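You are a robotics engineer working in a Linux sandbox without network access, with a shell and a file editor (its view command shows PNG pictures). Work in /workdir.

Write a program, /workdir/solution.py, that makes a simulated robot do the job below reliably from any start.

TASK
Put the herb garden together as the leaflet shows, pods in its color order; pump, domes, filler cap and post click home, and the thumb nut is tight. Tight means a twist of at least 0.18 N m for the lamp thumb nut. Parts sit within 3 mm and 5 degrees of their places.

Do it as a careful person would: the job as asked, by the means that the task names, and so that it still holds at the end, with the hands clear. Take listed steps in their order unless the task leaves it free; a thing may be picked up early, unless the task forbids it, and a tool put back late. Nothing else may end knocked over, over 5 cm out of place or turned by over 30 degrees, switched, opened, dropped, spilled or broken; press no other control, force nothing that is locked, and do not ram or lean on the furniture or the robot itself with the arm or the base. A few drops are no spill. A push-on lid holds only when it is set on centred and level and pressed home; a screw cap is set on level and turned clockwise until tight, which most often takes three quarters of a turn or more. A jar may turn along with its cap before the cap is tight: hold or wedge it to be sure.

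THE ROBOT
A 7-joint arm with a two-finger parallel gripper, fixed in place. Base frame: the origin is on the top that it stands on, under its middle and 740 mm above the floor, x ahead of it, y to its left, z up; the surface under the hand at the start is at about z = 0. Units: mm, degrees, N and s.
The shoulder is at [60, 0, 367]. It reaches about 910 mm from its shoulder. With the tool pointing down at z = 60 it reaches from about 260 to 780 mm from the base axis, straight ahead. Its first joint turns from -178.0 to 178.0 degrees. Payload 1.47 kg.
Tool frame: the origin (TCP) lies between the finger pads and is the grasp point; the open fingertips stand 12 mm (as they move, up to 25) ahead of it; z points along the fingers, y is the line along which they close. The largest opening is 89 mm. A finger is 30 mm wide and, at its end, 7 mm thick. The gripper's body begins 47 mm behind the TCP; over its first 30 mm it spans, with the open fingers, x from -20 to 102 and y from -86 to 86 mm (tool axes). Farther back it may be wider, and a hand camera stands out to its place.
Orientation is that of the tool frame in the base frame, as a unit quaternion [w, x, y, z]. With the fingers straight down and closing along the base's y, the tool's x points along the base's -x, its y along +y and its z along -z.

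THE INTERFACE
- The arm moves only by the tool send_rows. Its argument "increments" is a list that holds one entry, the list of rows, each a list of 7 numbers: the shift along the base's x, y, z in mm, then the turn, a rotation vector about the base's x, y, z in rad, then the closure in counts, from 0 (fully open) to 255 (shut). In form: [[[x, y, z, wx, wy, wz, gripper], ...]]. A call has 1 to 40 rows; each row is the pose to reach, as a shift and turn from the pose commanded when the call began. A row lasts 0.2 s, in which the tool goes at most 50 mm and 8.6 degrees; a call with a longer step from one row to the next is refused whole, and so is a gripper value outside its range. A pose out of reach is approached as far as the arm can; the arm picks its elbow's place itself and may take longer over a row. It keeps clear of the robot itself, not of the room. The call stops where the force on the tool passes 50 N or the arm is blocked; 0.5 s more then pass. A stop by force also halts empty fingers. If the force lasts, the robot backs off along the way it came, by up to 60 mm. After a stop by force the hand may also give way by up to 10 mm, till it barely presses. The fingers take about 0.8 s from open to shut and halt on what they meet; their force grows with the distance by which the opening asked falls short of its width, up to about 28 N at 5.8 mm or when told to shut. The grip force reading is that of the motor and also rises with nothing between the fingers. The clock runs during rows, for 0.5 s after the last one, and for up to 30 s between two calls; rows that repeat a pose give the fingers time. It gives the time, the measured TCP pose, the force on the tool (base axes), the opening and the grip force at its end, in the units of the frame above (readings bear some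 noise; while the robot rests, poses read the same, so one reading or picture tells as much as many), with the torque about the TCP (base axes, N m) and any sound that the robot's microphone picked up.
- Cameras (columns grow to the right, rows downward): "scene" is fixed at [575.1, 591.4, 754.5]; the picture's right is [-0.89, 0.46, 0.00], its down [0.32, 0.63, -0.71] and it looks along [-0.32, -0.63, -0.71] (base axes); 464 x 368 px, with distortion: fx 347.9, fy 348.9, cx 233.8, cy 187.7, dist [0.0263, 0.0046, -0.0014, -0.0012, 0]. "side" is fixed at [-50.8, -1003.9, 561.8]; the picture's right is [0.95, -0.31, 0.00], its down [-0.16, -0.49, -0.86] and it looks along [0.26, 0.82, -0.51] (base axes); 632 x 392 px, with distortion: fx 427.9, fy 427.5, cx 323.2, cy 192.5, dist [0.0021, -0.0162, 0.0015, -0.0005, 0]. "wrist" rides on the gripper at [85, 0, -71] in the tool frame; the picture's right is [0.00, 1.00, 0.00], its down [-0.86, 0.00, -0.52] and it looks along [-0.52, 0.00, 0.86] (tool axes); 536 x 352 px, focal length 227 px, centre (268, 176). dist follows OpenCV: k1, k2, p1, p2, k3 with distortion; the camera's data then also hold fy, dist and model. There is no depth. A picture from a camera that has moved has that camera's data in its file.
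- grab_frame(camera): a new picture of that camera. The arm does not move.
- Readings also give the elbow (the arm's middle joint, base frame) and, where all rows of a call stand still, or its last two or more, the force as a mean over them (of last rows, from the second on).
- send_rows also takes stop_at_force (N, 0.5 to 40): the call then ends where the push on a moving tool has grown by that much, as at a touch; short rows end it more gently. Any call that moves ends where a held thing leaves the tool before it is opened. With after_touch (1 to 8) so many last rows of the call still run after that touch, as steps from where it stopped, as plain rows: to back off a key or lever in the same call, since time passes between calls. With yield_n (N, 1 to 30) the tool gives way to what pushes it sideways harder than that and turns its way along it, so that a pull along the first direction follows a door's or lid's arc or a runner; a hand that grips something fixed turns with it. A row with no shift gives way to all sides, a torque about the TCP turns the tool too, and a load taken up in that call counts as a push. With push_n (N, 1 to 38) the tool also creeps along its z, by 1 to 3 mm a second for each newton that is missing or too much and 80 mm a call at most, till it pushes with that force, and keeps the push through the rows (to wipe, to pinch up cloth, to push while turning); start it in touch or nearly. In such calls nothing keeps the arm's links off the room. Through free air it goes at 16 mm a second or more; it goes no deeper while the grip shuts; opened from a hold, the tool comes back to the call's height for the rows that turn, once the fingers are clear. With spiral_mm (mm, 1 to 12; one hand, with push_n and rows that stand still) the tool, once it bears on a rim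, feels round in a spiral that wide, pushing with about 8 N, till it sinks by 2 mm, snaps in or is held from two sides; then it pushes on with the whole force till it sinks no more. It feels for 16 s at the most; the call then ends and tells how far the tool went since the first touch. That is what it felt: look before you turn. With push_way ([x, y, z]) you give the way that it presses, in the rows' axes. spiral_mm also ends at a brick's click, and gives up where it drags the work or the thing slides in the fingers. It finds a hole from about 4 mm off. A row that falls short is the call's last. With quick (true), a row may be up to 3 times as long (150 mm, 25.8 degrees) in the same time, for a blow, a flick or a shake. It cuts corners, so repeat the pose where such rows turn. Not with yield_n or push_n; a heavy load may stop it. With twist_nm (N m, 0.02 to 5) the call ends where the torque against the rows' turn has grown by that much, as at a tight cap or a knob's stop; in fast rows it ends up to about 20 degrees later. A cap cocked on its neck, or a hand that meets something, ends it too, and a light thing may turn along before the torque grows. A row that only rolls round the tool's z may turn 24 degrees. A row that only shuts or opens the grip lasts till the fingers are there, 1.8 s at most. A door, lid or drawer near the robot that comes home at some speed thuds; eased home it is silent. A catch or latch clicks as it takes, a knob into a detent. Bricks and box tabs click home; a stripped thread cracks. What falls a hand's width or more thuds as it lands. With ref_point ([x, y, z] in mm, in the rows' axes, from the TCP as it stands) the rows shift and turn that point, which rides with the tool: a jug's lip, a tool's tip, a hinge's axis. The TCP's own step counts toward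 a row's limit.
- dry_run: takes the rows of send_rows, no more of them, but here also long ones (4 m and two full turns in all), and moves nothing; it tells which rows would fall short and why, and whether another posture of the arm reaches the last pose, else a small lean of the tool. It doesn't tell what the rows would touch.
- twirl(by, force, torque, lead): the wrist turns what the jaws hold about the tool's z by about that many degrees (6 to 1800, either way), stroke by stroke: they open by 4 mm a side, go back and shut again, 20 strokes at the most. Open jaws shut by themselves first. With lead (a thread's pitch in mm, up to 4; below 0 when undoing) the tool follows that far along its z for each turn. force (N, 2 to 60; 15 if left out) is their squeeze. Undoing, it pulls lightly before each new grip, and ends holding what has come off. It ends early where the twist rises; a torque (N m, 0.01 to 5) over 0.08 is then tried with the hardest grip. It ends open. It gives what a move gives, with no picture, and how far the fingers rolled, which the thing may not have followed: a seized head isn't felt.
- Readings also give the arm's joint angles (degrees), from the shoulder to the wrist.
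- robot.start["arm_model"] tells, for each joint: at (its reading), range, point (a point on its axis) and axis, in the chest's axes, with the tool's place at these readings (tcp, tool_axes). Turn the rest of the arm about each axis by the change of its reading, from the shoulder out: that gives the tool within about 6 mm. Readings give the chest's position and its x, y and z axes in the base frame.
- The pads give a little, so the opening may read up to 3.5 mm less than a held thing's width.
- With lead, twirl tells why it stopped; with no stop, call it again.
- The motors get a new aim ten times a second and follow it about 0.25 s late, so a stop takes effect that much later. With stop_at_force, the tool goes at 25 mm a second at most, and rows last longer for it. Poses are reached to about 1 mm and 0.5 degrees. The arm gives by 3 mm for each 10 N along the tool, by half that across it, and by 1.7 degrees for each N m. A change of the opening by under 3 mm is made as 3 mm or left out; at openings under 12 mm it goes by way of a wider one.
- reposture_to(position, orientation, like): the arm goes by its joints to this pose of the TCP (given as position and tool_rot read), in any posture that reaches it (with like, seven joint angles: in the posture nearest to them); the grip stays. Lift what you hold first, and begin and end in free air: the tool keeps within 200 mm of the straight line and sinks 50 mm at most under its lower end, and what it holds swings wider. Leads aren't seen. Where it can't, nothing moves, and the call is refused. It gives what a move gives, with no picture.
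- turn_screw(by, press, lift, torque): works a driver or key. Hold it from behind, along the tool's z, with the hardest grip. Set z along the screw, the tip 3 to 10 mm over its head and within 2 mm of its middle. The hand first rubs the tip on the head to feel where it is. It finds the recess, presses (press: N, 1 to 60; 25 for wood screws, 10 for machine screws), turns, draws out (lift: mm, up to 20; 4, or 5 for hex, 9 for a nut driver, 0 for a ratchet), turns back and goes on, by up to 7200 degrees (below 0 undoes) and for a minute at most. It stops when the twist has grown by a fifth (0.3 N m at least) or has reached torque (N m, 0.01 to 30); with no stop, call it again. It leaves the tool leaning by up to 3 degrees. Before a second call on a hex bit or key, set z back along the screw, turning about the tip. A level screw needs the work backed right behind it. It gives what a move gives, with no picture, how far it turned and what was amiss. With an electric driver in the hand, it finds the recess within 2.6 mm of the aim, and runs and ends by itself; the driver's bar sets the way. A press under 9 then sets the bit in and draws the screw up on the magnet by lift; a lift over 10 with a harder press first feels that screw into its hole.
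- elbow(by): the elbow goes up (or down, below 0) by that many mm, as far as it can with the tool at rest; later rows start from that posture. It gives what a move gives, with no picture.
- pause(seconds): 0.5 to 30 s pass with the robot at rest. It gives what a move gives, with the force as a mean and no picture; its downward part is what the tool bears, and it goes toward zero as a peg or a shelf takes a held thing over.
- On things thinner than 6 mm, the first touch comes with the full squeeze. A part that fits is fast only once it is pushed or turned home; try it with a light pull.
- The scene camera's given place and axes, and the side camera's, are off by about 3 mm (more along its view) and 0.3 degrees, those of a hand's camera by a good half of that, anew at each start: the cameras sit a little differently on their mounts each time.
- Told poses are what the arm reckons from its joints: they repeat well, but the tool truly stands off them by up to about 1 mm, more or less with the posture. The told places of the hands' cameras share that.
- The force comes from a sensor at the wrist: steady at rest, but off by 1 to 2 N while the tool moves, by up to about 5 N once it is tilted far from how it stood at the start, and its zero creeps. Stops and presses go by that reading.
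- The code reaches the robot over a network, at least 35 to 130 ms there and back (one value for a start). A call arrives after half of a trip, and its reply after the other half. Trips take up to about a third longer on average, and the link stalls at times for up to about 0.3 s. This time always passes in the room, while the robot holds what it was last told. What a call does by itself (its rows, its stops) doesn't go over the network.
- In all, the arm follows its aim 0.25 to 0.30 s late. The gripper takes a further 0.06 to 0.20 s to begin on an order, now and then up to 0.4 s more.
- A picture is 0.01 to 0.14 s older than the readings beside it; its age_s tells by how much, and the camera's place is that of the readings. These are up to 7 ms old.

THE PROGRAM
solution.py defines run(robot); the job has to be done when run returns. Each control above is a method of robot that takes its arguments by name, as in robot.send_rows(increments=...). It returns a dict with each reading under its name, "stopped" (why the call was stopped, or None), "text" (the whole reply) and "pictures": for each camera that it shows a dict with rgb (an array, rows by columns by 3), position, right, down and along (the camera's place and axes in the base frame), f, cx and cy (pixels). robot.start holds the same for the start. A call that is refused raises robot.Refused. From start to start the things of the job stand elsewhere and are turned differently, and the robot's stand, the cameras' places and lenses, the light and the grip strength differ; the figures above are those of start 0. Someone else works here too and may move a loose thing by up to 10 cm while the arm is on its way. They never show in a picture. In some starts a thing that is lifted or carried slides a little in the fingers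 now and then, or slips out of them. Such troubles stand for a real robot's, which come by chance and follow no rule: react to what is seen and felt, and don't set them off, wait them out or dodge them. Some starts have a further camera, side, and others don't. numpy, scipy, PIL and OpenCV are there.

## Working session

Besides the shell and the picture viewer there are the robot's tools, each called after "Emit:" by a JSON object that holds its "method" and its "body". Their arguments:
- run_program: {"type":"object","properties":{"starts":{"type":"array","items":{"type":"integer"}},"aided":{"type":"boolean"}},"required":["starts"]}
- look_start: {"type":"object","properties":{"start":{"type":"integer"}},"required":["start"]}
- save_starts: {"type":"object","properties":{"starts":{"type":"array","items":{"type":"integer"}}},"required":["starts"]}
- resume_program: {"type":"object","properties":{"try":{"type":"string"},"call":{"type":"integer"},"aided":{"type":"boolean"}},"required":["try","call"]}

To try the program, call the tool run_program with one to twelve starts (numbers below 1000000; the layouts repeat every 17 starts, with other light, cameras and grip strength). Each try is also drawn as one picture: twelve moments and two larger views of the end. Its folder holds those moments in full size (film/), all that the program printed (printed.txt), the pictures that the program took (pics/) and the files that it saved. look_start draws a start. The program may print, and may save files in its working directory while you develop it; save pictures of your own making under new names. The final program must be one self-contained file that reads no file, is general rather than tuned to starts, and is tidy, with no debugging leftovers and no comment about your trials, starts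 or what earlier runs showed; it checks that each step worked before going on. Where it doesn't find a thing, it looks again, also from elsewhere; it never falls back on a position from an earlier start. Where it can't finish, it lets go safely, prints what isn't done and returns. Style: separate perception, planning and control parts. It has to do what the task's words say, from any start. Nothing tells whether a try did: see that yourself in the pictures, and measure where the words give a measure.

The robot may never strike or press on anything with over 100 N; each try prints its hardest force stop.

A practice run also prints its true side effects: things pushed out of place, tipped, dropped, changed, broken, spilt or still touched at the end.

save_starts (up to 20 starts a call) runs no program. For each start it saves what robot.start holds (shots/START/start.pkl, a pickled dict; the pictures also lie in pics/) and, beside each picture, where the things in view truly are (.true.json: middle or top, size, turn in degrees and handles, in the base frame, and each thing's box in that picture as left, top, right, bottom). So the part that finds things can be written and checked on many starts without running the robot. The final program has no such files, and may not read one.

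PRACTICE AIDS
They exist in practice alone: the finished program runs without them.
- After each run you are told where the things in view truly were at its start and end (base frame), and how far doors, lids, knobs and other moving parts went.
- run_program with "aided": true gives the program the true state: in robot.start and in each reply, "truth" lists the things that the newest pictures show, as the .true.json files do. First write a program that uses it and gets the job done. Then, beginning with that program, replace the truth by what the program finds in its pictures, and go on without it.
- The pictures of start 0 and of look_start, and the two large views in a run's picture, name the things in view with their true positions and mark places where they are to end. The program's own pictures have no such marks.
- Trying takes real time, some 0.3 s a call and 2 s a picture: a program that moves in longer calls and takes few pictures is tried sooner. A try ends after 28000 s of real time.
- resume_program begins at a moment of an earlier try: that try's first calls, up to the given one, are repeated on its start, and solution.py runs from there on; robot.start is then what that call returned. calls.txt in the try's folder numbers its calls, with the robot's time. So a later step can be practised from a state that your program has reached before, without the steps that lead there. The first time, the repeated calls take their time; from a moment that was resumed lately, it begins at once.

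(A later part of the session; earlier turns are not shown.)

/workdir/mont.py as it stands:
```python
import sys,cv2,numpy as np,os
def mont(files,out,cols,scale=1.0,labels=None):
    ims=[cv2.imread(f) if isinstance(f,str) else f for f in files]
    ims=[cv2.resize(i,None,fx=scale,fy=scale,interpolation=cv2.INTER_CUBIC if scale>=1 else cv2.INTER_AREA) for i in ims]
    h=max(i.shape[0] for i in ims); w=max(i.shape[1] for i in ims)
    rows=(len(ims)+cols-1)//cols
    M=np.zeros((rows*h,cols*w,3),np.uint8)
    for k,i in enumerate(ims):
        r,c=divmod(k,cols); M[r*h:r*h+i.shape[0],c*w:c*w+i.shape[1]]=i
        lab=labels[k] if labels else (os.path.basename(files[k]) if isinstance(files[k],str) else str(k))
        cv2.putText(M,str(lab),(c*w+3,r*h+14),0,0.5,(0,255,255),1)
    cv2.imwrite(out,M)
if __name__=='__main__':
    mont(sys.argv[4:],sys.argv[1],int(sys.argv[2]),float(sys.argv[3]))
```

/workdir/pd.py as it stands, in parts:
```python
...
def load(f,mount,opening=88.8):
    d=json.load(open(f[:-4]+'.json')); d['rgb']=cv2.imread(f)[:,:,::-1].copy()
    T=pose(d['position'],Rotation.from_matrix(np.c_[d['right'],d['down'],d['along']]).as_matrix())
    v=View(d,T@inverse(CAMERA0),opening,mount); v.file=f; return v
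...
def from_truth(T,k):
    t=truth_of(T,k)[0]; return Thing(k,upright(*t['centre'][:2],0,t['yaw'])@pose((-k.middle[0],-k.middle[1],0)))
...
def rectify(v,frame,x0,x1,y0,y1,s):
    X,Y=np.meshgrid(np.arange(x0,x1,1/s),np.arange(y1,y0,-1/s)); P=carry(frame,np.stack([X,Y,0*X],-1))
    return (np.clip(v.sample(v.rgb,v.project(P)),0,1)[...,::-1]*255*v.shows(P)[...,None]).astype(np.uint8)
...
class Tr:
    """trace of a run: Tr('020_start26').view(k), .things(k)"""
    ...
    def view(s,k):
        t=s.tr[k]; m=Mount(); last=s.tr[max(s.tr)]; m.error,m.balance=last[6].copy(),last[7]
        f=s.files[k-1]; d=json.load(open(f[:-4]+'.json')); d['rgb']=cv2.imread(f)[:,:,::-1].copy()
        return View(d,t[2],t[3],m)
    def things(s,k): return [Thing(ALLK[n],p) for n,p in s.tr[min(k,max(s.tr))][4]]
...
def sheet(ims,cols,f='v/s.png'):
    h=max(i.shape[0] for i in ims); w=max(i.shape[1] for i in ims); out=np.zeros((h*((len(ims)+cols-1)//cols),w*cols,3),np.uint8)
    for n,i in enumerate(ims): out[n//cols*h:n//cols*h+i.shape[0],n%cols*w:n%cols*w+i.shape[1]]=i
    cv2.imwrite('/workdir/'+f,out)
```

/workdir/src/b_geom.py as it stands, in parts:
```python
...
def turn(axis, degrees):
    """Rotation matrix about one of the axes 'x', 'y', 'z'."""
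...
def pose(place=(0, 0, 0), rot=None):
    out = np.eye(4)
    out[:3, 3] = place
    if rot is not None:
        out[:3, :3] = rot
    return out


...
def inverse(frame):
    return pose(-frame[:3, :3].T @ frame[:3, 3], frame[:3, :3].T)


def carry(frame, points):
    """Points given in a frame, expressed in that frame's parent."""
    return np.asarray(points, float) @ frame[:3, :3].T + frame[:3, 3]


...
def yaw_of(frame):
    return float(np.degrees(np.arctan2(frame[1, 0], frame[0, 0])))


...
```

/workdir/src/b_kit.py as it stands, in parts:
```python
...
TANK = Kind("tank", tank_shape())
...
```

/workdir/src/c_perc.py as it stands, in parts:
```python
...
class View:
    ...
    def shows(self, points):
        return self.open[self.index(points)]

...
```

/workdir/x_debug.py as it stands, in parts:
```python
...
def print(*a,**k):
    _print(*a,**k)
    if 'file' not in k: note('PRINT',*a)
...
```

```bash
cd /workdir && cat src/f_ctrl.py src/g_job.py
```

```text
# =============================================================================
# 4. Control
# =============================================================================

GIVE = 0.3      # mm that the arm gives along the tool for each newton


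class Trouble(Exception):
    """A step went otherwise than planned; the job looks again and tries anew."""


class Dropped(Trouble):
    """The part has left the fingers."""


def counts_for(opening):
    """The gripper's closure for an opening."""
    return float(np.interp(opening, (0, 19.6, 36.4, 88.8), (255, 200, 150, 0)))


class Arm:
    """The robot's calls, with the readings of the last one."""

    def __init__(self, robot):
        self.robot, self.mount = robot, Mount()
        self.closure = 0.0
        self.held_width = None      # the opening at which a part is held
        self.sounds = []
        self._read(robot.start)

    def _read(self, reply):
        w, x, y, z = reply["tool_rot"]
        self.tool = pose(reply["position"], Rotation.from_quat([x, y, z, w]).as_matrix())
        self.joints = np.array(reply["joint angles"])
        self.opening = reply["gripper_width"]
        self.force = np.array(reply["force"] if reply.get("mean force") is None else reply["mean force"])
        self.stopped, self.text = reply.get("stopped"), reply.get("text", "")
        if reply.get("heard"):
            self.sounds.append(str(reply["heard"]))
        if self.held_width is not None and self.opening < self.held_width - 2:
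            self.held_width = None
            raise Dropped("the part has left the fingers")

    def _call(self, name, **arguments):
        try:
            reply = getattr(self.robot, name)(**arguments)
        except self.robot.Refused as refusal:
            raise Trouble(f"the robot refused a move ({refusal})") from None
        self._read(reply)

    def heard(self, sound):
        return any(sound in heard for heard in self.sounds)

    def picture(self):
        return self.robot.grab_frame(camera="wrist")["pictures"]["wrist"], self.tool, self.opening

    def look(self):
        return View(*self.picture(), self.mount)

    def _rows(self, tools, **options):
        back = self.tool[:3, :3].T
        rows = [[*(tool[:3, 3] - self.tool[:3, 3]), *rotvec(tool[:3, :3] @ back), self.closure] for tool in tools]
        self._call("send_rows", increments=[np.array(rows).tolist()], **options)

    def follow(self, tools, **options):
        """Runs through poses, in as many calls as it takes; tells whether the last one was reached."""
        tools = list(tools)
        while tools:
            tools[:1] = between(self.tool, tools[0], 48, 8.4)
            turns = np.array([np.linalg.norm(rotvec(tool[:3, :3] @ self.tool[:3, :3].T)) for tool in tools[:40]])
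            count = int(np.argmax(np.r_[turns > 2.6, True]))
            self._rows(tools[:count], **options)
            if self.stopped or not self.is_at(tools[count - 1], 6):
                return False
            del tools[:count]
        return True

    def is_at(self, tool, tolerance):
        """Whether the tool is within the tolerance (mm, and half as many degrees) of a pose."""
        error = inverse(tool) @ self.tool
        return max(np.linalg.norm(error[:3, 3]), 2 * np.degrees(np.linalg.norm(rotvec(error[:3, :3])))) < tolerance

    def glide(self, goal, step=20.0):
        """Goes straight to a pose, a step in each row."""
        if not self.follow(between(self.tool, goal, step)):
            raise Trouble(f"a straight move fell short ({self.stopped})")

    def settle(self, goal):
        """Takes out what is left between the tool and a pose nearby."""
        for _ in range(2):
            if not self.is_at(goal, 0.35):
                self.glide(goal, 10)

    def feel(self, goal, force, step=4.0):
        """Goes straight to a pose, but stops at a touch; tells whether it got there. A stop counts as a touch
        once it has come twice at one place."""
        for _ in range(4):
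            before = self.tool
            if self.follow(between(self.tool, goal, step), stop_at_force=force):
                return True
            if self.is_at(goal, 1) or self.is_at(before, 1.5):
                break
            step = min(step, 2.0) if self.is_at(goal, 30) else step
        return self.is_at(goal, 1)

    def shift(self, by, step=8.0):
        """Moves by an offset, whatever the tool is bearing on."""
        self._rows(between(self.tool, shifted(self.tool, by), step))

    def push(self, force, seconds=1.6, **options):
        """Presses straight down with a force."""
        self._rows([self.tool] * round(seconds / 0.2), push_n=force, push_way=[0, 0, -1], **options)

    def unload(self, unladen):
        """Takes the push off, down to the force that was read in free air."""
        bearing = self.force[2] - unladen[2]
        if bearing > 3:
            self.shift(GIVE * (bearing - 1.5) * UP)

    def swing(self, joints):
        """Goes straight by the joints to a posture; where that is refused, rows trace the tool's way."""
        goal = forward(joints)[3]
        x, y, z, w = Rotation.from_matrix(goal[:3, :3]).as_quat().tolist()
        try:
            self._read(self.robot.reposture_to(position=goal[:3, 3].tolist(), orientation=[w, x, y, z],
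                                               like=joints.tolist()))
        except self.robot.Refused:
            tools = [self.tool, *(forward(angles)[3] for angles in joint_line(self.joints, joints))]
            self.follow([tool for a, b in zip(tools, tools[1:]) for tool in between(a, b, 40, 8)])
        if self.stopped or not self.is_at(goal, 8):
            raise Trouble(f"the arm fell short of its way ({self.stopped})")

    def set_jaws(self, opening):
        self.held_width = None
        closure = 0.0 if opening >= FULL_OPENING else counts_for(opening)
        if closure != self.closure:
            self.closure = closure
            self._rows([self.tool])

    def grasp(self, width, opening=0.0):
        """Shuts the jaws toward an opening, on something of that width."""
        self.set_jaws(opening)
        if not width - 4.5 < self.opening < width + 2:
            raise Trouble(f"the jaws shut to {self.opening:.0f} mm instead of {width:.0f} mm")
        self.held_width = self.opening

    def pause(self, seconds=0.5):
        self._call("pause", seconds=seconds)

    def twirl(self, degrees, torque, lead):
        self.held_width = None
        self._call("twirl", by=degrees, torque=torque, lead=lead)
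        self.closure = counts_for(self.opening)


# =============================================================================
# 5. The job
# =============================================================================

TRIES = 6
TOUCH = 5.0                         # N, the push that counts as a touch
SOFT_GRIP = {DOME: 42.0}            # the opening asked for on parts that must not be squeezed hard
NUT_TWIST, NUT_LEAD = 0.27, 1.25

# Levels above which the hand travels: over anything at all, and over the small loose parts wherever they may be.
OVER_ALL, OVER_PARTS = Thing(TABLE, upright(0, 0, 268)), Thing(TABLE, upright(0, 0, 66))

INNER_RING = survey_ring(390, 450, np.linspace(-115, 85, 9), 90)
OUTER_RINGS = (survey_ring(600, 410, np.linspace(-100, 100, 11), -90),
               survey_ring(330, 420, np.linspace(-100, 100, 8), -90),
               survey_ring(560, 410, np.linspace(-110, 110, 11), 90))


class Job:
    """The arm, what it knows of the table, and what it holds."""

    def __init__(self, robot):
        self.arm, self.scene, self.load, self.steps = Arm(robot), None, None, []
        self.lost_at = None

    # ---- Getting about ----

    @property
    def hand(self):
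        return Hand(self.load.grip.width, self.load.kind, self.load.in_hand) if self.load else Hand(self.arm.opening)

    def travel(self, goal, level=OVER_PARTS):
        things = self.scene.things if self.scene else [Thing(STAND, np.eye(4))]
        stations = route(self.arm.joints, goal, self.hand, [*things, level])
        if stations is None:
            raise Trouble("there is no free way")
        for joints in stations:
            self.arm.swing(joints)

    def leave(self, corners, planned_start):
        """Follows a way out that was planned from a pose close to the tool's."""
        error = inverse(planned_start) @ self.arm.tool
        tools = [tool @ error for tool in (planned_start, *corners)]
        if not self.arm.follow([tool for a, b in zip(tools, tools[1:]) for tool in between(a, b, 14, 4)]):
            raise Trouble(f"the way out was blocked ({self.arm.stopped})")

    def get_clear(self):
        """Brings the hand from wherever it is into free air."""
        arm = self.arm
        if self.load and arm.held_width is None:
            self.load, self.lost_at = None, arm.tool[:3, 3] * (1, 1, 0)
        if self.hand.gaps(arm.tool, [*self.scene.things, OVER_PARTS], 10).min() < 6:
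            if not self.load:
                arm.set_jaws(min(arm.opening + 8, FULL_OPENING))
            arm.shift(8 * UP)
            corners = way_out(arm.tool, LIFT, self.hand, self.scene.things) or [raised(arm.tool, LIFT)]
            self.leave(corners, arm.tool)

    # ---- Looking ----

    def rise(self, height):
        if self.arm.tool[2, 3] < height:
            self.arm.glide(raised(self.arm.tool, height - self.arm.tool[2, 3]), 35)

    def tour(self, ring):
        """Pictures from those poses of a ring that can be reached over the table, beginning at its nearer end."""
        if self.scene:
            ring = [tool for tool in ring if self.scene.on_table(tool[None, :3, 3], 110)[0]]
        pictures = []
        self.arm.set_jaws(FULL_OPENING)
        self.rise(330)
        for tool in ring[::-1] if ring and apart(ring[-1], self.arm.tool) < apart(ring[0], self.arm.tool) else ring:
            try:
                self.travel(tool, OVER_ALL)
            except Trouble:
                self.rise(330)
                continue
            pictures.append(self.arm.picture())
        return pictures

    def views_from(self, ring):
        return [View(*picture, self.arm.mount) for picture in self.tour(ring)]

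    def views_at(self, point, distance, count, tilts=(LOOK_DOWN, 0, -35), subject=()):
        """Views of a point from up to so many different sides."""
        views, yaws = [], list(range(0, 360, 30))
        self.arm.set_jaws(FULL_OPENING)
        while len(views) < count:
            tool = plan_view(point, distance, [*self.scene.things, OVER_PARTS], yaws, tilts, subject)
            if tool is None:
                break
            self.travel(tool)
            views.append(self.arm.look())
            yaws = [yaw for yaw in yaws if abs(wrap(yaw - yaw_of(tool) - 180)) > 70]
        return views

    def survey(self):
        """Finds the table, the kit and the leaflet, and reads the pods' order."""
        mount = self.arm.mount
        pictures = self.tour(INNER_RING)
        if not pictures:
            raise Trouble("the arm cannot look over the table")
        mount.balance_on_wood([picture for picture, _, _ in pictures])
        views = [View(*picture, mount) for picture in pictures]
        outline = table_outline(views)
        if outline is None:
            raise Trouble("the table cannot be made out")
        scene = self.scene = Scene(outline)
        for ring in OUTER_RINGS:
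            views += self.views_from(ring)
            gather(scene, LARGE, views)
            calibrate(mount, [thing for thing in scene.things if thing.kind in (TANK, DECK, LAMP)], views, scene.blinds)
            read_table(scene, views)
            if not scene.lacking():
                break
        if scene.lacking([TANK, LEAFLET]):
            raise Trouble("the tank or the leaflet cannot be found")
        leaflet = scene.first(LEAFLET)
        order = read_order(views, leaflet)
        if order is None:
            panel = carry(leaflet.pose, LEAFLET_PODS.mean(axis=0))
            order = read_order(self.views_at(panel, 200, 3, (20, 0, 35, LOOK_DOWN), [leaflet]), leaflet)
        if order is None:
            raise Trouble("the pods' order cannot be read from the leaflet")
        self.steps = leaflet_steps(scene.first(TANK), order)

    def look_for(self, kind):
        """Looks for a part that the scene lacks: where it was lost, then over the whole table."""
        scene = self.scene
        if self.lost_at is not None:
            centre, self.lost_at = self.lost_at, None
            views = []
            for distance in (260, 400):
                if scene.lacking([kind]):
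                    views += self.views_at(centre + 20 * UP, distance, 2)
                    read_table(scene, views, centre, distance)
        for ring in (INNER_RING, *OUTER_RINGS):
            if scene.lacking([kind]):
                read_table(scene, self.views_from(ring))

    # ---- Taking a part ----

    def take(self, transfer):
        """Takes a part as planned; tells whether it did, for the part may turn out to be elsewhere."""
        arm, scene, part, grip, stop = self.arm, self.scene, transfer.part, transfer.grip, transfer.pick
        arm.set_jaws(grip.wide)
        self.travel(stop.way_in[-1])
        sighting = sight_again(scene, part, [arm.look()])
        if not present(sighting):
            scene.loose.remove(part)
            self.lost_at = part.middle * (1, 1, 0)
            return False
        moved, part.pose = sighting.thing.pose @ inverse(part.pose), sighting.thing.pose
        goal = moved @ stop.tool
        for corner in stop.way_in[::-1]:
            arm.glide(moved @ corner, 10)
        if not arm.feel(goal, TOUCH):
            raise Trouble("the fingers met something on their way to the part")
        arm.settle(goal)
        arm.grasp(grip.width, SOFT_GRIP.get(part.kind, 0.0))
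        scene.loose.remove(part)
        self.load = Load(Thing(part.kind, part.pose @ stop.spin), grip, arm.look())
        self.leave(stop.way_out, stop.tool)
        return True

    def fetch(self, step):
        """Gets a part for a step into the hand, in a grip with which it can be fitted."""
        for _ in range(5):
            if self.lost_at is not None or not any(part.kind is step.kind for part in self.scene.loose):
                self.look_for(step.kind)
            transfer = plan_step(self.scene, step)
            if transfer is None:
                raise Trouble("no part for it can be found and reached")
            if self.take(transfer):
                if not transfer.target.on_table:
                    return
                self.set_down(transfer.target)
        raise Trouble("the part cannot be got into the hand")

    # ---- Setting a part down ----

    def hover(self, target):
        """Carries the part over a target; gives the stop planned there and a view."""
        load = self.load
        stop = plan_put(load.kind, inverse(load.in_hand), load.grip, target, self.scene.things)
        if stop is None:
            raise Trouble("the part cannot be set down in this grip")
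        self.travel(stop.way_in[-1])
        view = self.arm.look()
        load.follow(view)
        return stop, view

    def let_go(self, stop, unladen):
        self.arm.unload(unladen)
        self.arm.set_jaws(self.load.grip.loose)
        self.load = None
        self.leave(stop.way_out, stop.tool)

    def set_down(self, target):
        """Sets the part down on the table."""
        arm = self.arm
        stop, _ = self.hover(target)
        unladen, goal = arm.force, target.pose @ stop.spin @ inverse(self.load.in_hand)
        arm.glide(raised(goal, target.hover), 14)
        arm.glide(raised(goal, 20), 14)
        arm.feel(raised(goal, -6), 3, 2)
        self.scene.loose.append(Thing(self.load.kind, target.pose @ stop.spin))
        self.let_go(stop, unladen)

    def insert(self, step):
        """Lowers the part into its seat and lets it go there."""
        arm, load = self.arm, self.load
        stop, view = self.hover(step.target)
        if not measure_garden(self.scene, step.base.part, step.target.pose[:3, 3], [view], [load.thing(arm.tool)], 2.0):
            raise Trouble("the garden is not where it was")
        unladen, goal = arm.force, step.target.pose @ stop.spin @ inverse(load.in_hand)
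        arm.sounds.clear()
        arm.glide(raised(goal, step.hover), 10)
        if arm.feel(raised(goal, step.entry + 5), TOUCH):
            arm.settle(raised(goal, step.entry + 5))
            arm.feel(raised(goal, -3), TOUCH, 3)
        if step.kind is NUT:
            arm.push(4)
        else:
            force = 9 if step.kind in SOFT_GRIP else 20 if step.kind in CROWNS else 10
            if arm.tool[2, 3] - goal[2, 3] > step.slack and not arm.heard("snap"):
                arm.push(force, spiral_mm=5)
            elif step.kind in CROWNS and not arm.heard("snap"):
                arm.push(force)
            if arm.tool[2, 3] - goal[2, 3] > step.slack and not arm.heard("snap"):
                raise Trouble(f"the part stands {arm.tool[2, 3] - goal[2, 3]:.1f} mm above its seat")
        step.part = Thing(step.kind, step.target.pose)
        self.scene.built.append(step.part)
        if step.kind is NUT:
            self.tighten(step, goal)
        self.let_go(stop, unladen)
        step.home = step.home or step.kind not in (*CROWNS, NUT) or (step.kind in CROWNS and arm.heard("snap"))

    def tighten(self, step, goal):
        """Runs the nut down its stud until it is tight."""
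        arm = self.arm
        for _ in range(8):
            arm.twirl(1800, NUT_TWIST, NUT_LEAD)
            if "twist" in str(arm.stopped) + arm.text:
                step.home = True
                return

    def press(self, step):
        """Presses a part home with the fingertips."""
        arm, stop = self.arm, plan_press(self.scene, step)
        if stop is None:
            raise Trouble("the part's top cannot be reached")
        arm.set_jaws(CROWNS[step.kind][0])
        self.travel(stop.way_in[-1])
        unladen = arm.force
        arm.sounds.clear()
        arm.glide(raised(stop.tool, 20), 10)
        arm.feel(raised(stop.tool, -3), TOUCH, 3)
        for force in (24, 38):
            if not arm.heard("snap"):
                arm.push(force, 2.0)
        step.home = arm.heard("snap")
        arm.unload(unladen)
        self.leave(stop.way_in, stop.tool)
        if not step.home:
            raise Trouble("the part did not click")

    def check(self, step):
        """Makes sure that the part is in its seat."""
        views = [self.arm.look()]
        measure_garden(self.scene, self.scene.built[0], step.part.middle, views)
        if sight_again(self.scene, step.part, views, 2.0).fit.support < 0.2:
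            self.scene.built.remove(step.part)
            self.lost_at, step.part, step.home = step.part.middle * (1, 1, 0), None, False
            raise Trouble("the part is not in its seat")

    def fit(self, step):
        """Does one step; after a trouble it gets clear and goes on from what is left to do."""
        for _ in range(TRIES):
            try:
                self.get_clear()
                if step.part is None:
                    if not self.load:
                        self.fetch(step)
                    self.insert(step)
                    self.check(step)
                if not step.home:
                    self.press(step)
                    self.check(step)
                step.done = True
                return
            except Trouble as trouble:
                print(f"{step.name}: {trouble}")


def run(robot):
    job = Job(robot)
    try:
        job.survey()
    except Trouble as trouble:
        print(f"Not done: nothing is put together, since {trouble}.")
        return
    for step in job.steps:
        job.fit(step)
        if not step.done:
            break
    undone = [step.name for step in job.steps if not step.done]
    print("Not done: " + ", ".join(undone) if undone else "The herb garden is put together.")
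```

```bash
cd /workdir && cat x_debug.py pd.py show.py build.py ed.py; ls runs; ls
```

```text
import pickle,time as _t
_log=open('log.txt','w',buffering=1); _T0=_t.time(); _N=[0,0.0]
def note(*a):
    with np.printoptions(precision=1,suppress=True,linewidth=200): print('[%4.0f %4.0f]'%(_N[1],_t.time()-_T0),*a,file=_log)
_print=print
def print(*a,**k):
    _print(*a,**k)
    if 'file' not in k: note('PRINT',*a)
def _wrap(owner,name,after=None,before=None):
    f=getattr(owner,name) if owner else globals()[name]
    def g(*a,**k):
        b=before(*a,**k) if before else None
        r=f(*a,**k)
        if after: after(r,b,*a,**k)
        return r
    setattr(owner,name,g) if owner else globals().__setitem__(name,g)
def _rd(self,reply):
    _N[1]=reply['time']
    if reply.get('heard') or (reply.get('stopped') and 'as was asked' not in reply['stopped']): note('   reply',reply.get('heard'),reply.get('stopped'),'w',reply['gripper_width'])
_wrap(Arm,'_read',before=_rd)
_TR=[]
def _pic(r,b,self): _N[0]+=1; _TR.append(('pic',_N[0],self.tool,self.opening,[(t.kind.name,t.pose) for t in (_J[0].scene.things if _J[0].scene else [])],_J[0].load and (_J[0].load.kind.name,_J[0].load.in_hand),self.mount.error,self.mount.balance)); pickle.dump(_TR,open('trace.pkl','wb'))
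_wrap(Arm,'picture',_pic)
_J=[None]
_wrap(Job,'__init__',lambda r,b,self,robot:_J.__setitem__(0,self))
def _st(self): return 'z%.1f F%s w%.1f %s'%(self.tool[2,3],np.round(self.force),self.opening,(self.stopped or '')[:40])
_wrap(Arm,'feel',lambda r,b,self,goal,*a,**k:note('  feel',r,'off',np.round(self.tool[:3,3]-goal[:3,3],1),_st(self)))
_wrap(Arm,'push',lambda r,b,self,f,*a,**k:note('  push',f,k,'moved',np.round(self.tool[:3,3]-b,1),_st(self)),lambda self,*a,**k:self.tool[:3,3].copy())
_wrap(Arm,'grasp',lambda r,b,self,*a:note('  grasp',_st(self)))
_wrap(Arm,'twirl',lambda r,b,self,*a:note('  twirl',_st(self),self.text[:400].replace('\n',' | ')))
_wrap(Arm,'swing',lambda r,b,self,j:np.abs(self.joints-j).max()>6 and note('  swing off',np.round(self.joints-j)))
def _sa(r,b,scene,thing,views,*a): note('  sight pic',_N[0],thing.kind.name,'m%.2f s%.2f n%d'%(r.match,r.fit.support,r.fit.count),'d',np.round(r.thing.middle-thing.middle,1)[:2],'%.1f'%wrap(yaw_of(r.thing.pose)-yaw_of(thing.pose)))
_wrap(None,'sight_again',_sa)
_AL=[None]
_wrap(None,'align',lambda r,b,things,*a:len(_AL)<2 and _AL.append(r))
def _mb(sc,base,*a): del _AL[1:]; return (sc.built[0].pose,base.pose)
_wrap(None,'measure_garden',lambda r,b,sc,base,p,*a:note('  garden pic',_N[0],r,'s%.2f n%d'%(_AL[1].support,_AL[1].count),'tank',np.round(carry(sc.built[0].pose@inverse(b[0]),p)-p,1)[:2],'%.1f'%wrap(yaw_of(sc.built[0].pose)-yaw_of(b[0])),'base',np.round(carry(base.pose@inverse(b[1]),p)-p,1)[:2]),_mb)
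def _fo(r,b,self,view):
    d=view.tool@self.in_hand; e=view.tool@self.gripped
    note('  slide',np.round(d[:3,3]-e[:3,3],1),np.round(np.degrees(rotvec(d[:3,:3]@e[:3,:3].T)),1),'s%.2f n%d'%(_AL[1].support,_AL[1].count))
_wrap(Load,'follow',_fo,lambda *a:_AL.__delitem__(slice(1,None)))
_wrap(None,'plan_step',lambda r,b,sc,step:note('plan',step.name,r and ('%.1f tilt %d at'%(r.strain,round(180-lean_of(r.grip.frame))),np.round(r.part.middle[:2]).tolist(),'stage' if r.target.on_table else '')))
def _sv(r,b,self):
    sc=self.scene; note('survey',_N[0],'pics lack',[k.name for k in sc.lacking()],[s.name for s in self.steps[6:10]],'mount',np.round(self.arm.mount.error,2).tolist())
    pickle.dump((sc.outline,[(t.kind.name,t.pose) for t in sc.things if t.kind in KIT]),open('scene.pkl','wb'))
_wrap(Job,'survey',_sv)
_wrap(Job,'press',before=lambda self,step:note(' press',step.name))
_wrap(Job,'look_for',lambda r,b,self,k:note(' looked; lack',[k.name for k in self.scene.lacking()]),lambda self,k:note(' look_for',k.name,self.lost_at))
"""dev helpers for the real perception"""
import json,glob,os,time,sys
for f in [os.path.basename(f)[:-3] for f in sorted(glob.glob('/workdir/src/*.py'))]: exec(compile(open(f'/workdir/src/{f}.py').read(),f'/workdir/src/{f}.py','exec'))
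from mont import mont
np.set_printoptions(precision=2,suppress=True,linewidth=170)
CAMERA0=pose([85,0,-71],np.array([[0,1,0],[-.8562,0,-.5167],[-.5167,0,.8562]]).T)
def load(f,mount,opening=88.8):
    d=json.load(open(f[:-4]+'.json')); d['rgb']=cv2.imread(f)[:,:,::-1].copy()
    T=pose(d['position'],Rotation.from_matrix(np.c_[d['right'],d['down'],d['along']]).as_matrix())
    v=View(d,T@inverse(CAMERA0),opening,mount); v.file=f; return v
def V(run,n,mount,opening=88.8): return load(glob.glob(f'/workdir/runs/{run:03d}_*/pics/{n:03d}_wrist.png')[0],mount,opening)
def survey(n,mount):
    d0=glob.glob(f'/workdir/runs/00[78]_start{n}')[0]; d=(glob.glob(f'/workdir/runs/018_start{n}')+[d0])[0]
    mount.balance_on_wood([{'rgb':cv2.imread(f)[:,:,::-1]} for f in sorted(glob.glob(d+'/pics/*wrist.png'))[1:]])
    return [load(f,mount) for f in sorted(glob.glob(d+'/pics/*wrist.png'))[1:]],json.load(open(d0+'/truth.json'))
def draw(view,things,others=(),size=None,scale=1.0):
    im=(view.rgb[:,:,::-1]*255).astype(np.uint8); E=[Edges(view,t,[*things,*others]) for t in things]
    px=np.vstack([e.pixels for e in E]+[np.zeros((0,2))]); x0=y0=0
    w=nearest_marks(E,0.6)[1] if len(px) else []
    if size and len(px):
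        x0,y0=np.maximum(px.min(0)-8,0).astype(int); x1,y1=(px.max(0)+8).astype(int); im=im[y0:y1,x0:x1]; scale=size/max(im.shape[:2])
    elif size: return np.zeros((10,10,3),np.uint8)
    im=cv2.resize(im,None,fx=scale,fy=scale,interpolation=cv2.INTER_CUBIC)
    for p,k in zip(px,w): cv2.circle(im,tuple(np.round(((p-(x0,y0)+.5)*scale-.5)*16).astype(int)),18,(0,255,0) if k>.4 else (0,0,255),-1,cv2.LINE_AA,4)
    return im
NAMES={'tank':TANK,'deck':DECK,'lamp':LAMP,'pump':PUMP,'basket':BASKET,'dome':DOME,'gauge':GAUGE,'basil':PODS['green'],'chive':PODS['purple'],'dill':PODS['yellow'],'thyme':PODS['red']}
def truth_of(T,kind): return [t for t in T if any(k in t['name'] and v is kind for k,v in NAMES.items())]
def ortho(views,z=0,res=3.0,lim=1000):
    line=np.arange(-lim,lim,res); X,Y=np.meshgrid(line,line[::-1]); P=np.stack([X,Y,0*X+z],-1)
    best=np.full(X.shape,1e9); out=np.zeros(X.shape+(3,),np.uint8)
    for v in views:
        i=v.index(P); d=np.where(v.open[i]&((P-v.eye)@v.camera[:3,2]>0),np.linalg.norm(P-v.eye,axis=-1),1e9); m=d<best
        out[m]=(v.rgb[i][...,::-1]*255).astype(np.uint8)[m]; best=np.minimum(best,d)
    return out,lambda p:(int((p[0]+lim)/res),int((lim-p[1])/res))
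ST=Thing(STAND,np.eye(4))
def from_truth(T,k):
    t=truth_of(T,k)[0]; return Thing(k,upright(*t['centre'][:2],0,t['yaw'])@pose((-k.middle[0],-k.middle[1],0)))
def calibrated(n):
    m=Mount(); views,T=survey(n,m); th=[from_truth(T,k) for k in (TANK,DECK,LAMP)]
    for t in th: align([t],views,[ST,*th],level_frame(t),level_doubt(t,3,1))
    calibrate(m,th,views,[ST,*th]); return m,views,T,th
def rectify(v,frame,x0,x1,y0,y1,s):
    X,Y=np.meshgrid(np.arange(x0,x1,1/s),np.arange(y1,y0,-1/s)); P=carry(frame,np.stack([X,Y,0*X],-1))
    return (np.clip(v.sample(v.rgb,v.project(P)),0,1)[...,::-1]*255*v.shows(P)[...,None]).astype(np.uint8)
import pickle
KINDS={k.name:k for k in KIT}
def scene_of(n):
    outline,things=pickle.load(open(f'/workdir/sc/{n%17}.pkl','rb')); sc=Scene(outline)
    for name,p in things: sc.add(Thing(KINDS[name],p))
    return sc
def topmap(sc,extra=(),res=2.6,size=520):
    im=np.full((size,size,3),255,np.uint8); f=lambda p:(int(size/2-(p[1])/res*1.0),int(size*0.62-p[0]/res))
    cv2.polylines(im,[np.array([f(p) for p in sc.outline])],True,(0,120,200))
    for r in (215,720): cv2.circle(im,f((60,0)),int(r/res),(200,200,200))
    for t in [*sc.things,*extra]:
        if t.kind in (TABLE,WALL): continue
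        col=(0,0,255) if t in extra else (150,150,150) if t in sc.fixtures else (0,0,0)
        P=carry(t.pose,t.kind.skin)
        for p in P[P[:,2]<400]: cv2.circle(im,f(p),0,col)
        if t.kind.bands: cv2.putText(im,t.kind.name[:3],f(t.middle+(10,-22,0)),0,0.35,(255,0,0))
    return im
ALLK={k.name:k for k in [*KIT,TABLE,STAND,WALL,LEAFLET_PROP]}
class Tr:
    """trace of a run: Tr('020_start26').view(k), .things(k)"""
    def __init__(s,run):
        s.d=glob.glob(f'/workdir/runs/{run}')[0]; s.tr={t[1]:t for t in pickle.load(open(s.d+'/trace.pkl','rb'))}
        s.files=sorted(glob.glob(s.d+'/pics/*_wrist.png'))[1:]
    def view(s,k):
        t=s.tr[k]; m=Mount(); last=s.tr[max(s.tr)]; m.error,m.balance=last[6].copy(),last[7]
        f=s.files[k-1]; d=json.load(open(f[:-4]+'.json')); d['rgb']=cv2.imread(f)[:,:,::-1].copy()
        return View(d,t[2],t[3],m)
    def things(s,k): return [Thing(ALLK[n],p) for n,p in s.tr[min(k,max(s.tr))][4]]
    def held(s,k): t=s.tr[k]; return [Thing(ALLK[t[5][0]],t[2]@t[5][1])] if t[5] else []
    def show(s,k,after=1,scale=1.0):
        v=s.view(k); th=[t for t in s.things(k+after) if t.kind in KIT]+s.held(k)
        im=draw(v,[t for t in th if np.linalg.norm(t.middle-v.eye)<450],th,scale=scale); cv2.putText(im,str(k),(5,20),0,0.7,(0,255,255)); return im
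def sheet(ims,cols,f='v/s.png'):
    h=max(i.shape[0] for i in ims); w=max(i.shape[1] for i in ims); out=np.zeros((h*((len(ims)+cols-1)//cols),w*cols,3),np.uint8)
    for n,i in enumerate(ims): out[n//cols*h:n//cols*h+i.shape[0],n%cols*w:n%cols*w+i.shape[1]]=i
    cv2.imwrite('/workdir/'+f,out)
exec(open('/workdir/pd.py').read())
# show.py RUN scale cols k k k   (k<0: raw picture)
T=Tr(sys.argv[1]); sc=float(sys.argv[2]); ks=list(map(int,sys.argv[4:]))
def raw(k):
    im=cv2.resize(cv2.imread(T.files[k-1]),None,fx=sc,fy=sc,interpolation=cv2.INTER_CUBIC); cv2.putText(im,str(k),(5,20),0,0.7,(0,255,255)); return im
sheet([T.show(k,scale=sc) if k>0 else raw(-k) for k in ks],int(sys.argv[3]))
import sys,glob
parts=[f for f in sorted(glob.glob('/workdir/src/*.py')) if not (len(sys.argv)>1 and '/g_' in f and 'nojob' in sys.argv)]
s=''.join(open(f).read() for f in parts)
for a in sys.argv[1:]:
    if a.endswith('.py'): s+='\n\n'+open(a).read()
open('/workdir/solution.py','w').write(s); print(len(s.split('\n')),'lines')
def sub(p,*pairs):
    p='/workdir/'+p; s=open(p).read()
    for a,b in pairs:
        assert s.count(a)==1,(s.count(a),a)
        s=s.replace(a,b)
    open(p,'w').write(s)
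def cut(p,a,b,new):
    p='/workdir/'+p; s=open(p).read(); i=s.index(a); j=s.index(b,i) if b else len(s); open(p,'w').write(s[:i]+new+s[j:])
002_start0
003_start0
004_start0
005_start0
006_start0
007_start17
007_start18
007_start19
007_start20
007_start21
007_start22
008_start23
008_start24
008_start25
008_start26
008_start27
008_start28
008_start29
008_start30
008_start31
008_start32
008_start33
009_start32
010_start32
011_start32
012_start32
013_start32
014_start32
015_start32
016_start32
017_start32
018_start17
018_start18
018_start20
018_start21
018_start22
018_start25
018_start26
018_start27
018_start32
019_start26
019_start32
020_start26
020_start32
021_start26
021_start32
build.py
c1.log
c2.log
cache.py
cs.py
dev.py
ed.py
ex.py
ex2.py
ex3.py
m1.py
m2.py
m3.py
m4.py
m5.py
m6.py
m7.py
m8.py
meas.py
mont.py
o1.log
o1.py
o2.log
old
p1.py
p2.py
p3.py
p4.py
pd.py
pics
runs
sc
shots
show.py
solution.py
src
start0
t1.py
t10.py
t11.py
t12.py
t13.py
t14.py
t2.py
t3.py
t4.py
t5.py
t6.py
t7.py
t8.py
t9.py
up.py
v
x_debug.py
x_survey.py
z1.py
z2.py
```

```bash
cd /workdir && head -40 runs/021_start26/log.txt | cut -c1-170; ls runs/021_start26; cat runs/021_start26/truth.json | head -c 600
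```

```text
[  35   72] survey 14 pics lack [] ['green pod', 'purple pod', 'yellow pod', 'red pod'] mount [0.45, -0.87, -0.5, -0.13, 0.13, 0.01]
[  35   73] plan pump ('1.1 tilt 0 at', [18.0, -618.0], '')
[  68   94]   sight pic 15 pump m-0.03 s0.02 n57 d [0.5 0.7] 1.1
[  68   94]  look_for pump [  18.2 -618.2    0. ]
[  78  103]  looked; lack []
[  78  104] plan pump ('1.1 tilt 0 at', [86.0, -659.0], '')
[  85  110]   sight pic 18 pump m0.76 s0.61 n58 d [ 0.4 -0.3] 0.1
[  90  114]   feel True off [ 0.3 -0.5  0.5] z39.8 F[ 0. -0.  0.] w68.0 
[  94  117]   grasp z38.6 F[ 0. -0.  0.] w51.9 
[ 100  125]   slide [-0.  -1.6  1.7] [0.  0.5 0. ] s0.65 n33
[ 100  125]   garden pic 20 True s0.46 n149 tank [0.1 0.3] 0.0 base [0.1 0.3]
[ 105  131]   feel True off [-0.2 -0.6 -0.5] z59.4 F[-0. -0. -1.] w51.9 
[ 109  136]   feel False off [-0.4  0.9 10.8] z55.7 F[-0.  0.  1.] w51.9 stopped in row 2: the force on the tool 
[ 113  142]    reply snap stopped in row 8: it sank and bears again, or is held from two sides; the commanded pose is now the measured one w 51.9
[ 113  142]   push 20 {'spiral_mm': 5} moved [ 1.4 -3.5 -6.2] z49.5 F[1. 1. 8.] w51.9 stopped in row 8: it sank and bears agai
[ 117  146]   garden pic 21 True s0.48 n173 tank [0.6 0.1] 0.1 base [0.6 0.1]
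[ 117  146]   sight pic 21 pump m0.71 s0.65 n52 d [ 0.  -0.2] 0.3
[ 117  147] plan deck ('1.3 tilt 0 at', [302.0, -0.0], '')
[ 127  154]   swing off [ 21.   9. -27.   3. -22.  -8.  15.]
[ 127  155]   sight pic 22 deck m1.23 s0.70 n150 d [ 0.6 -0.5] -0.0
[ 133  159]   feel True off [ 0.5 -0.  -0. ] z48.4 F[-0.  0.  0.] w28.0 
[ 135  161]   grasp z48.5 F[-0. -0.  0.] w12.0 
[ 145  174]   swing off [ 7. -0. -7. -0. -2. -0.  2.]
[ 147  177]   slide [0. 0. 0.] [0. 0. 0.] s0.85 n103
[ 147  177]   garden pic 24 True s0.76 n32 tank [-0.1  0.9] -0.0 base [-0.1  0.9]
[ 151  181]   feel True off [-0.3 -0.3  0.3] z142.3 F[ 0.  0. -2.] w12.0 
[ 158  190]   feel False off [0.5 0.1 5.7] z130.7 F[-1.  0.  1.] w12.5 stopped in row 4: the force on the tool 
[ 174  218]   push 10 {'spiral_mm': 5} moved [ 0.9  8.4 -4. ] z126.7 F[-1.  0.  6.] w12.7 
[ 179  223]   garden pic 25 False s0.17 n172 tank [0. 0.] 0.0 base [0. 0.]
[ 179  223]   sight pic 25 deck m0.82 s0.16 n133 d [1.5 0.9] 0.2
[ 179  223] PRINT deck: the part is not in its seat
[ 179  223]  look_for deck [  48.4 -301.8    0. ]
[ 260  302]  looked; lack ['deck']
[ 260  302] plan deck None
[ 260  302] PRINT deck: no part for it can be found and reached
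[ 260  302]  look_for deck None
[ 324  377]  looked; lack ['deck']
[ 324  377] plan deck None
[ 324  377] PRINT deck: no part for it can be found and reached
[ 324  377]  look_for deck None
calls.txt
film
film.png
log.txt
pics
printed.txt
scene.pkl
solution.py
trace.pklcat: runs/021_start26/truth.json: No such file or directory
```

```bash
cd /workdir && python3 show.py 021_start26 2 1 -20 -21
```

```text
(no output)
```

View /workdir/v/s.png

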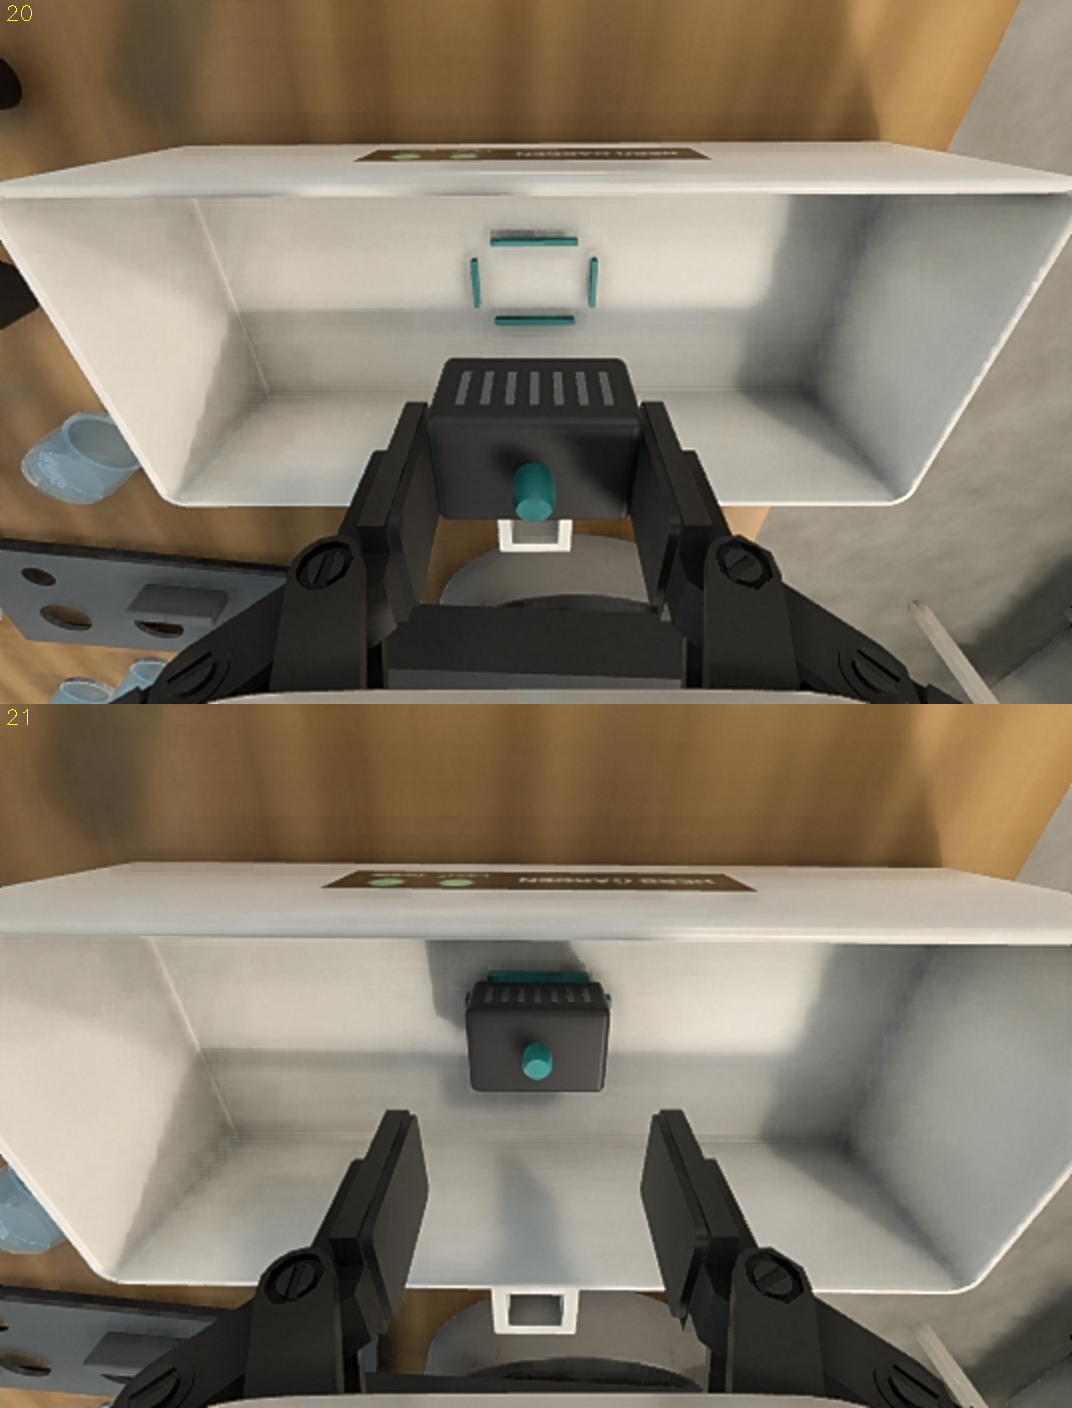

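```bash
cd /workdir && cat > q1.py <<'E'
exec(open('/workdir/pd.py').read())
T=Tr('021_start26'); tr=json.load(open('runs/008_start26/truth.json'))
tk=from_truth(tr,TANK); print(tk.pose[:2,3],yaw_of(tk.pose))
for k in (15,20,21,22,24,25):
    t=[t for t in T.things(k) if t.kind is TANK][0]; print(k,(inverse(tk.pose)@t.pose)[:2,3],yaw_of(inverse(tk.pose)@t.pose))
ims=[]
F=tk.pose@pose((0,-65,0),turn('x',90))
for k in range(1,15):
    v=T.view(k)
    if v.shows(carry(tk.pose,[(0,-65,44)]))[0] and carry(inverse(tk.pose),v.eye)[1]<-200: print(k,carry(inverse(tk.pose),v.eye)); ims.append(rectify(v,F,-170,170,-10,100,2.5))
ims.append(rectify(T.view(20),F,-170,170,-10,100,2.5))
sheet(ims[-3:],1)
E
python3 q1.py
```

```text
[  49.12 -304.96] 4.0
15 [-1.13  1.94] 0.08828609163120338
20 [-1.13  1.94] 0.08828609163120338
21 [-1.05  2.19] 0.10896654958675131
22 [-0.46  2.3 ] 0.1815690627322781
24 [-0.46  2.3 ] 0.1815690627322781
25 [-0.46  3.22] 0.15813401766724403
13 [ 274.32 -246.29  410.14]
14 [  70.63 -294.46  409.74]
```

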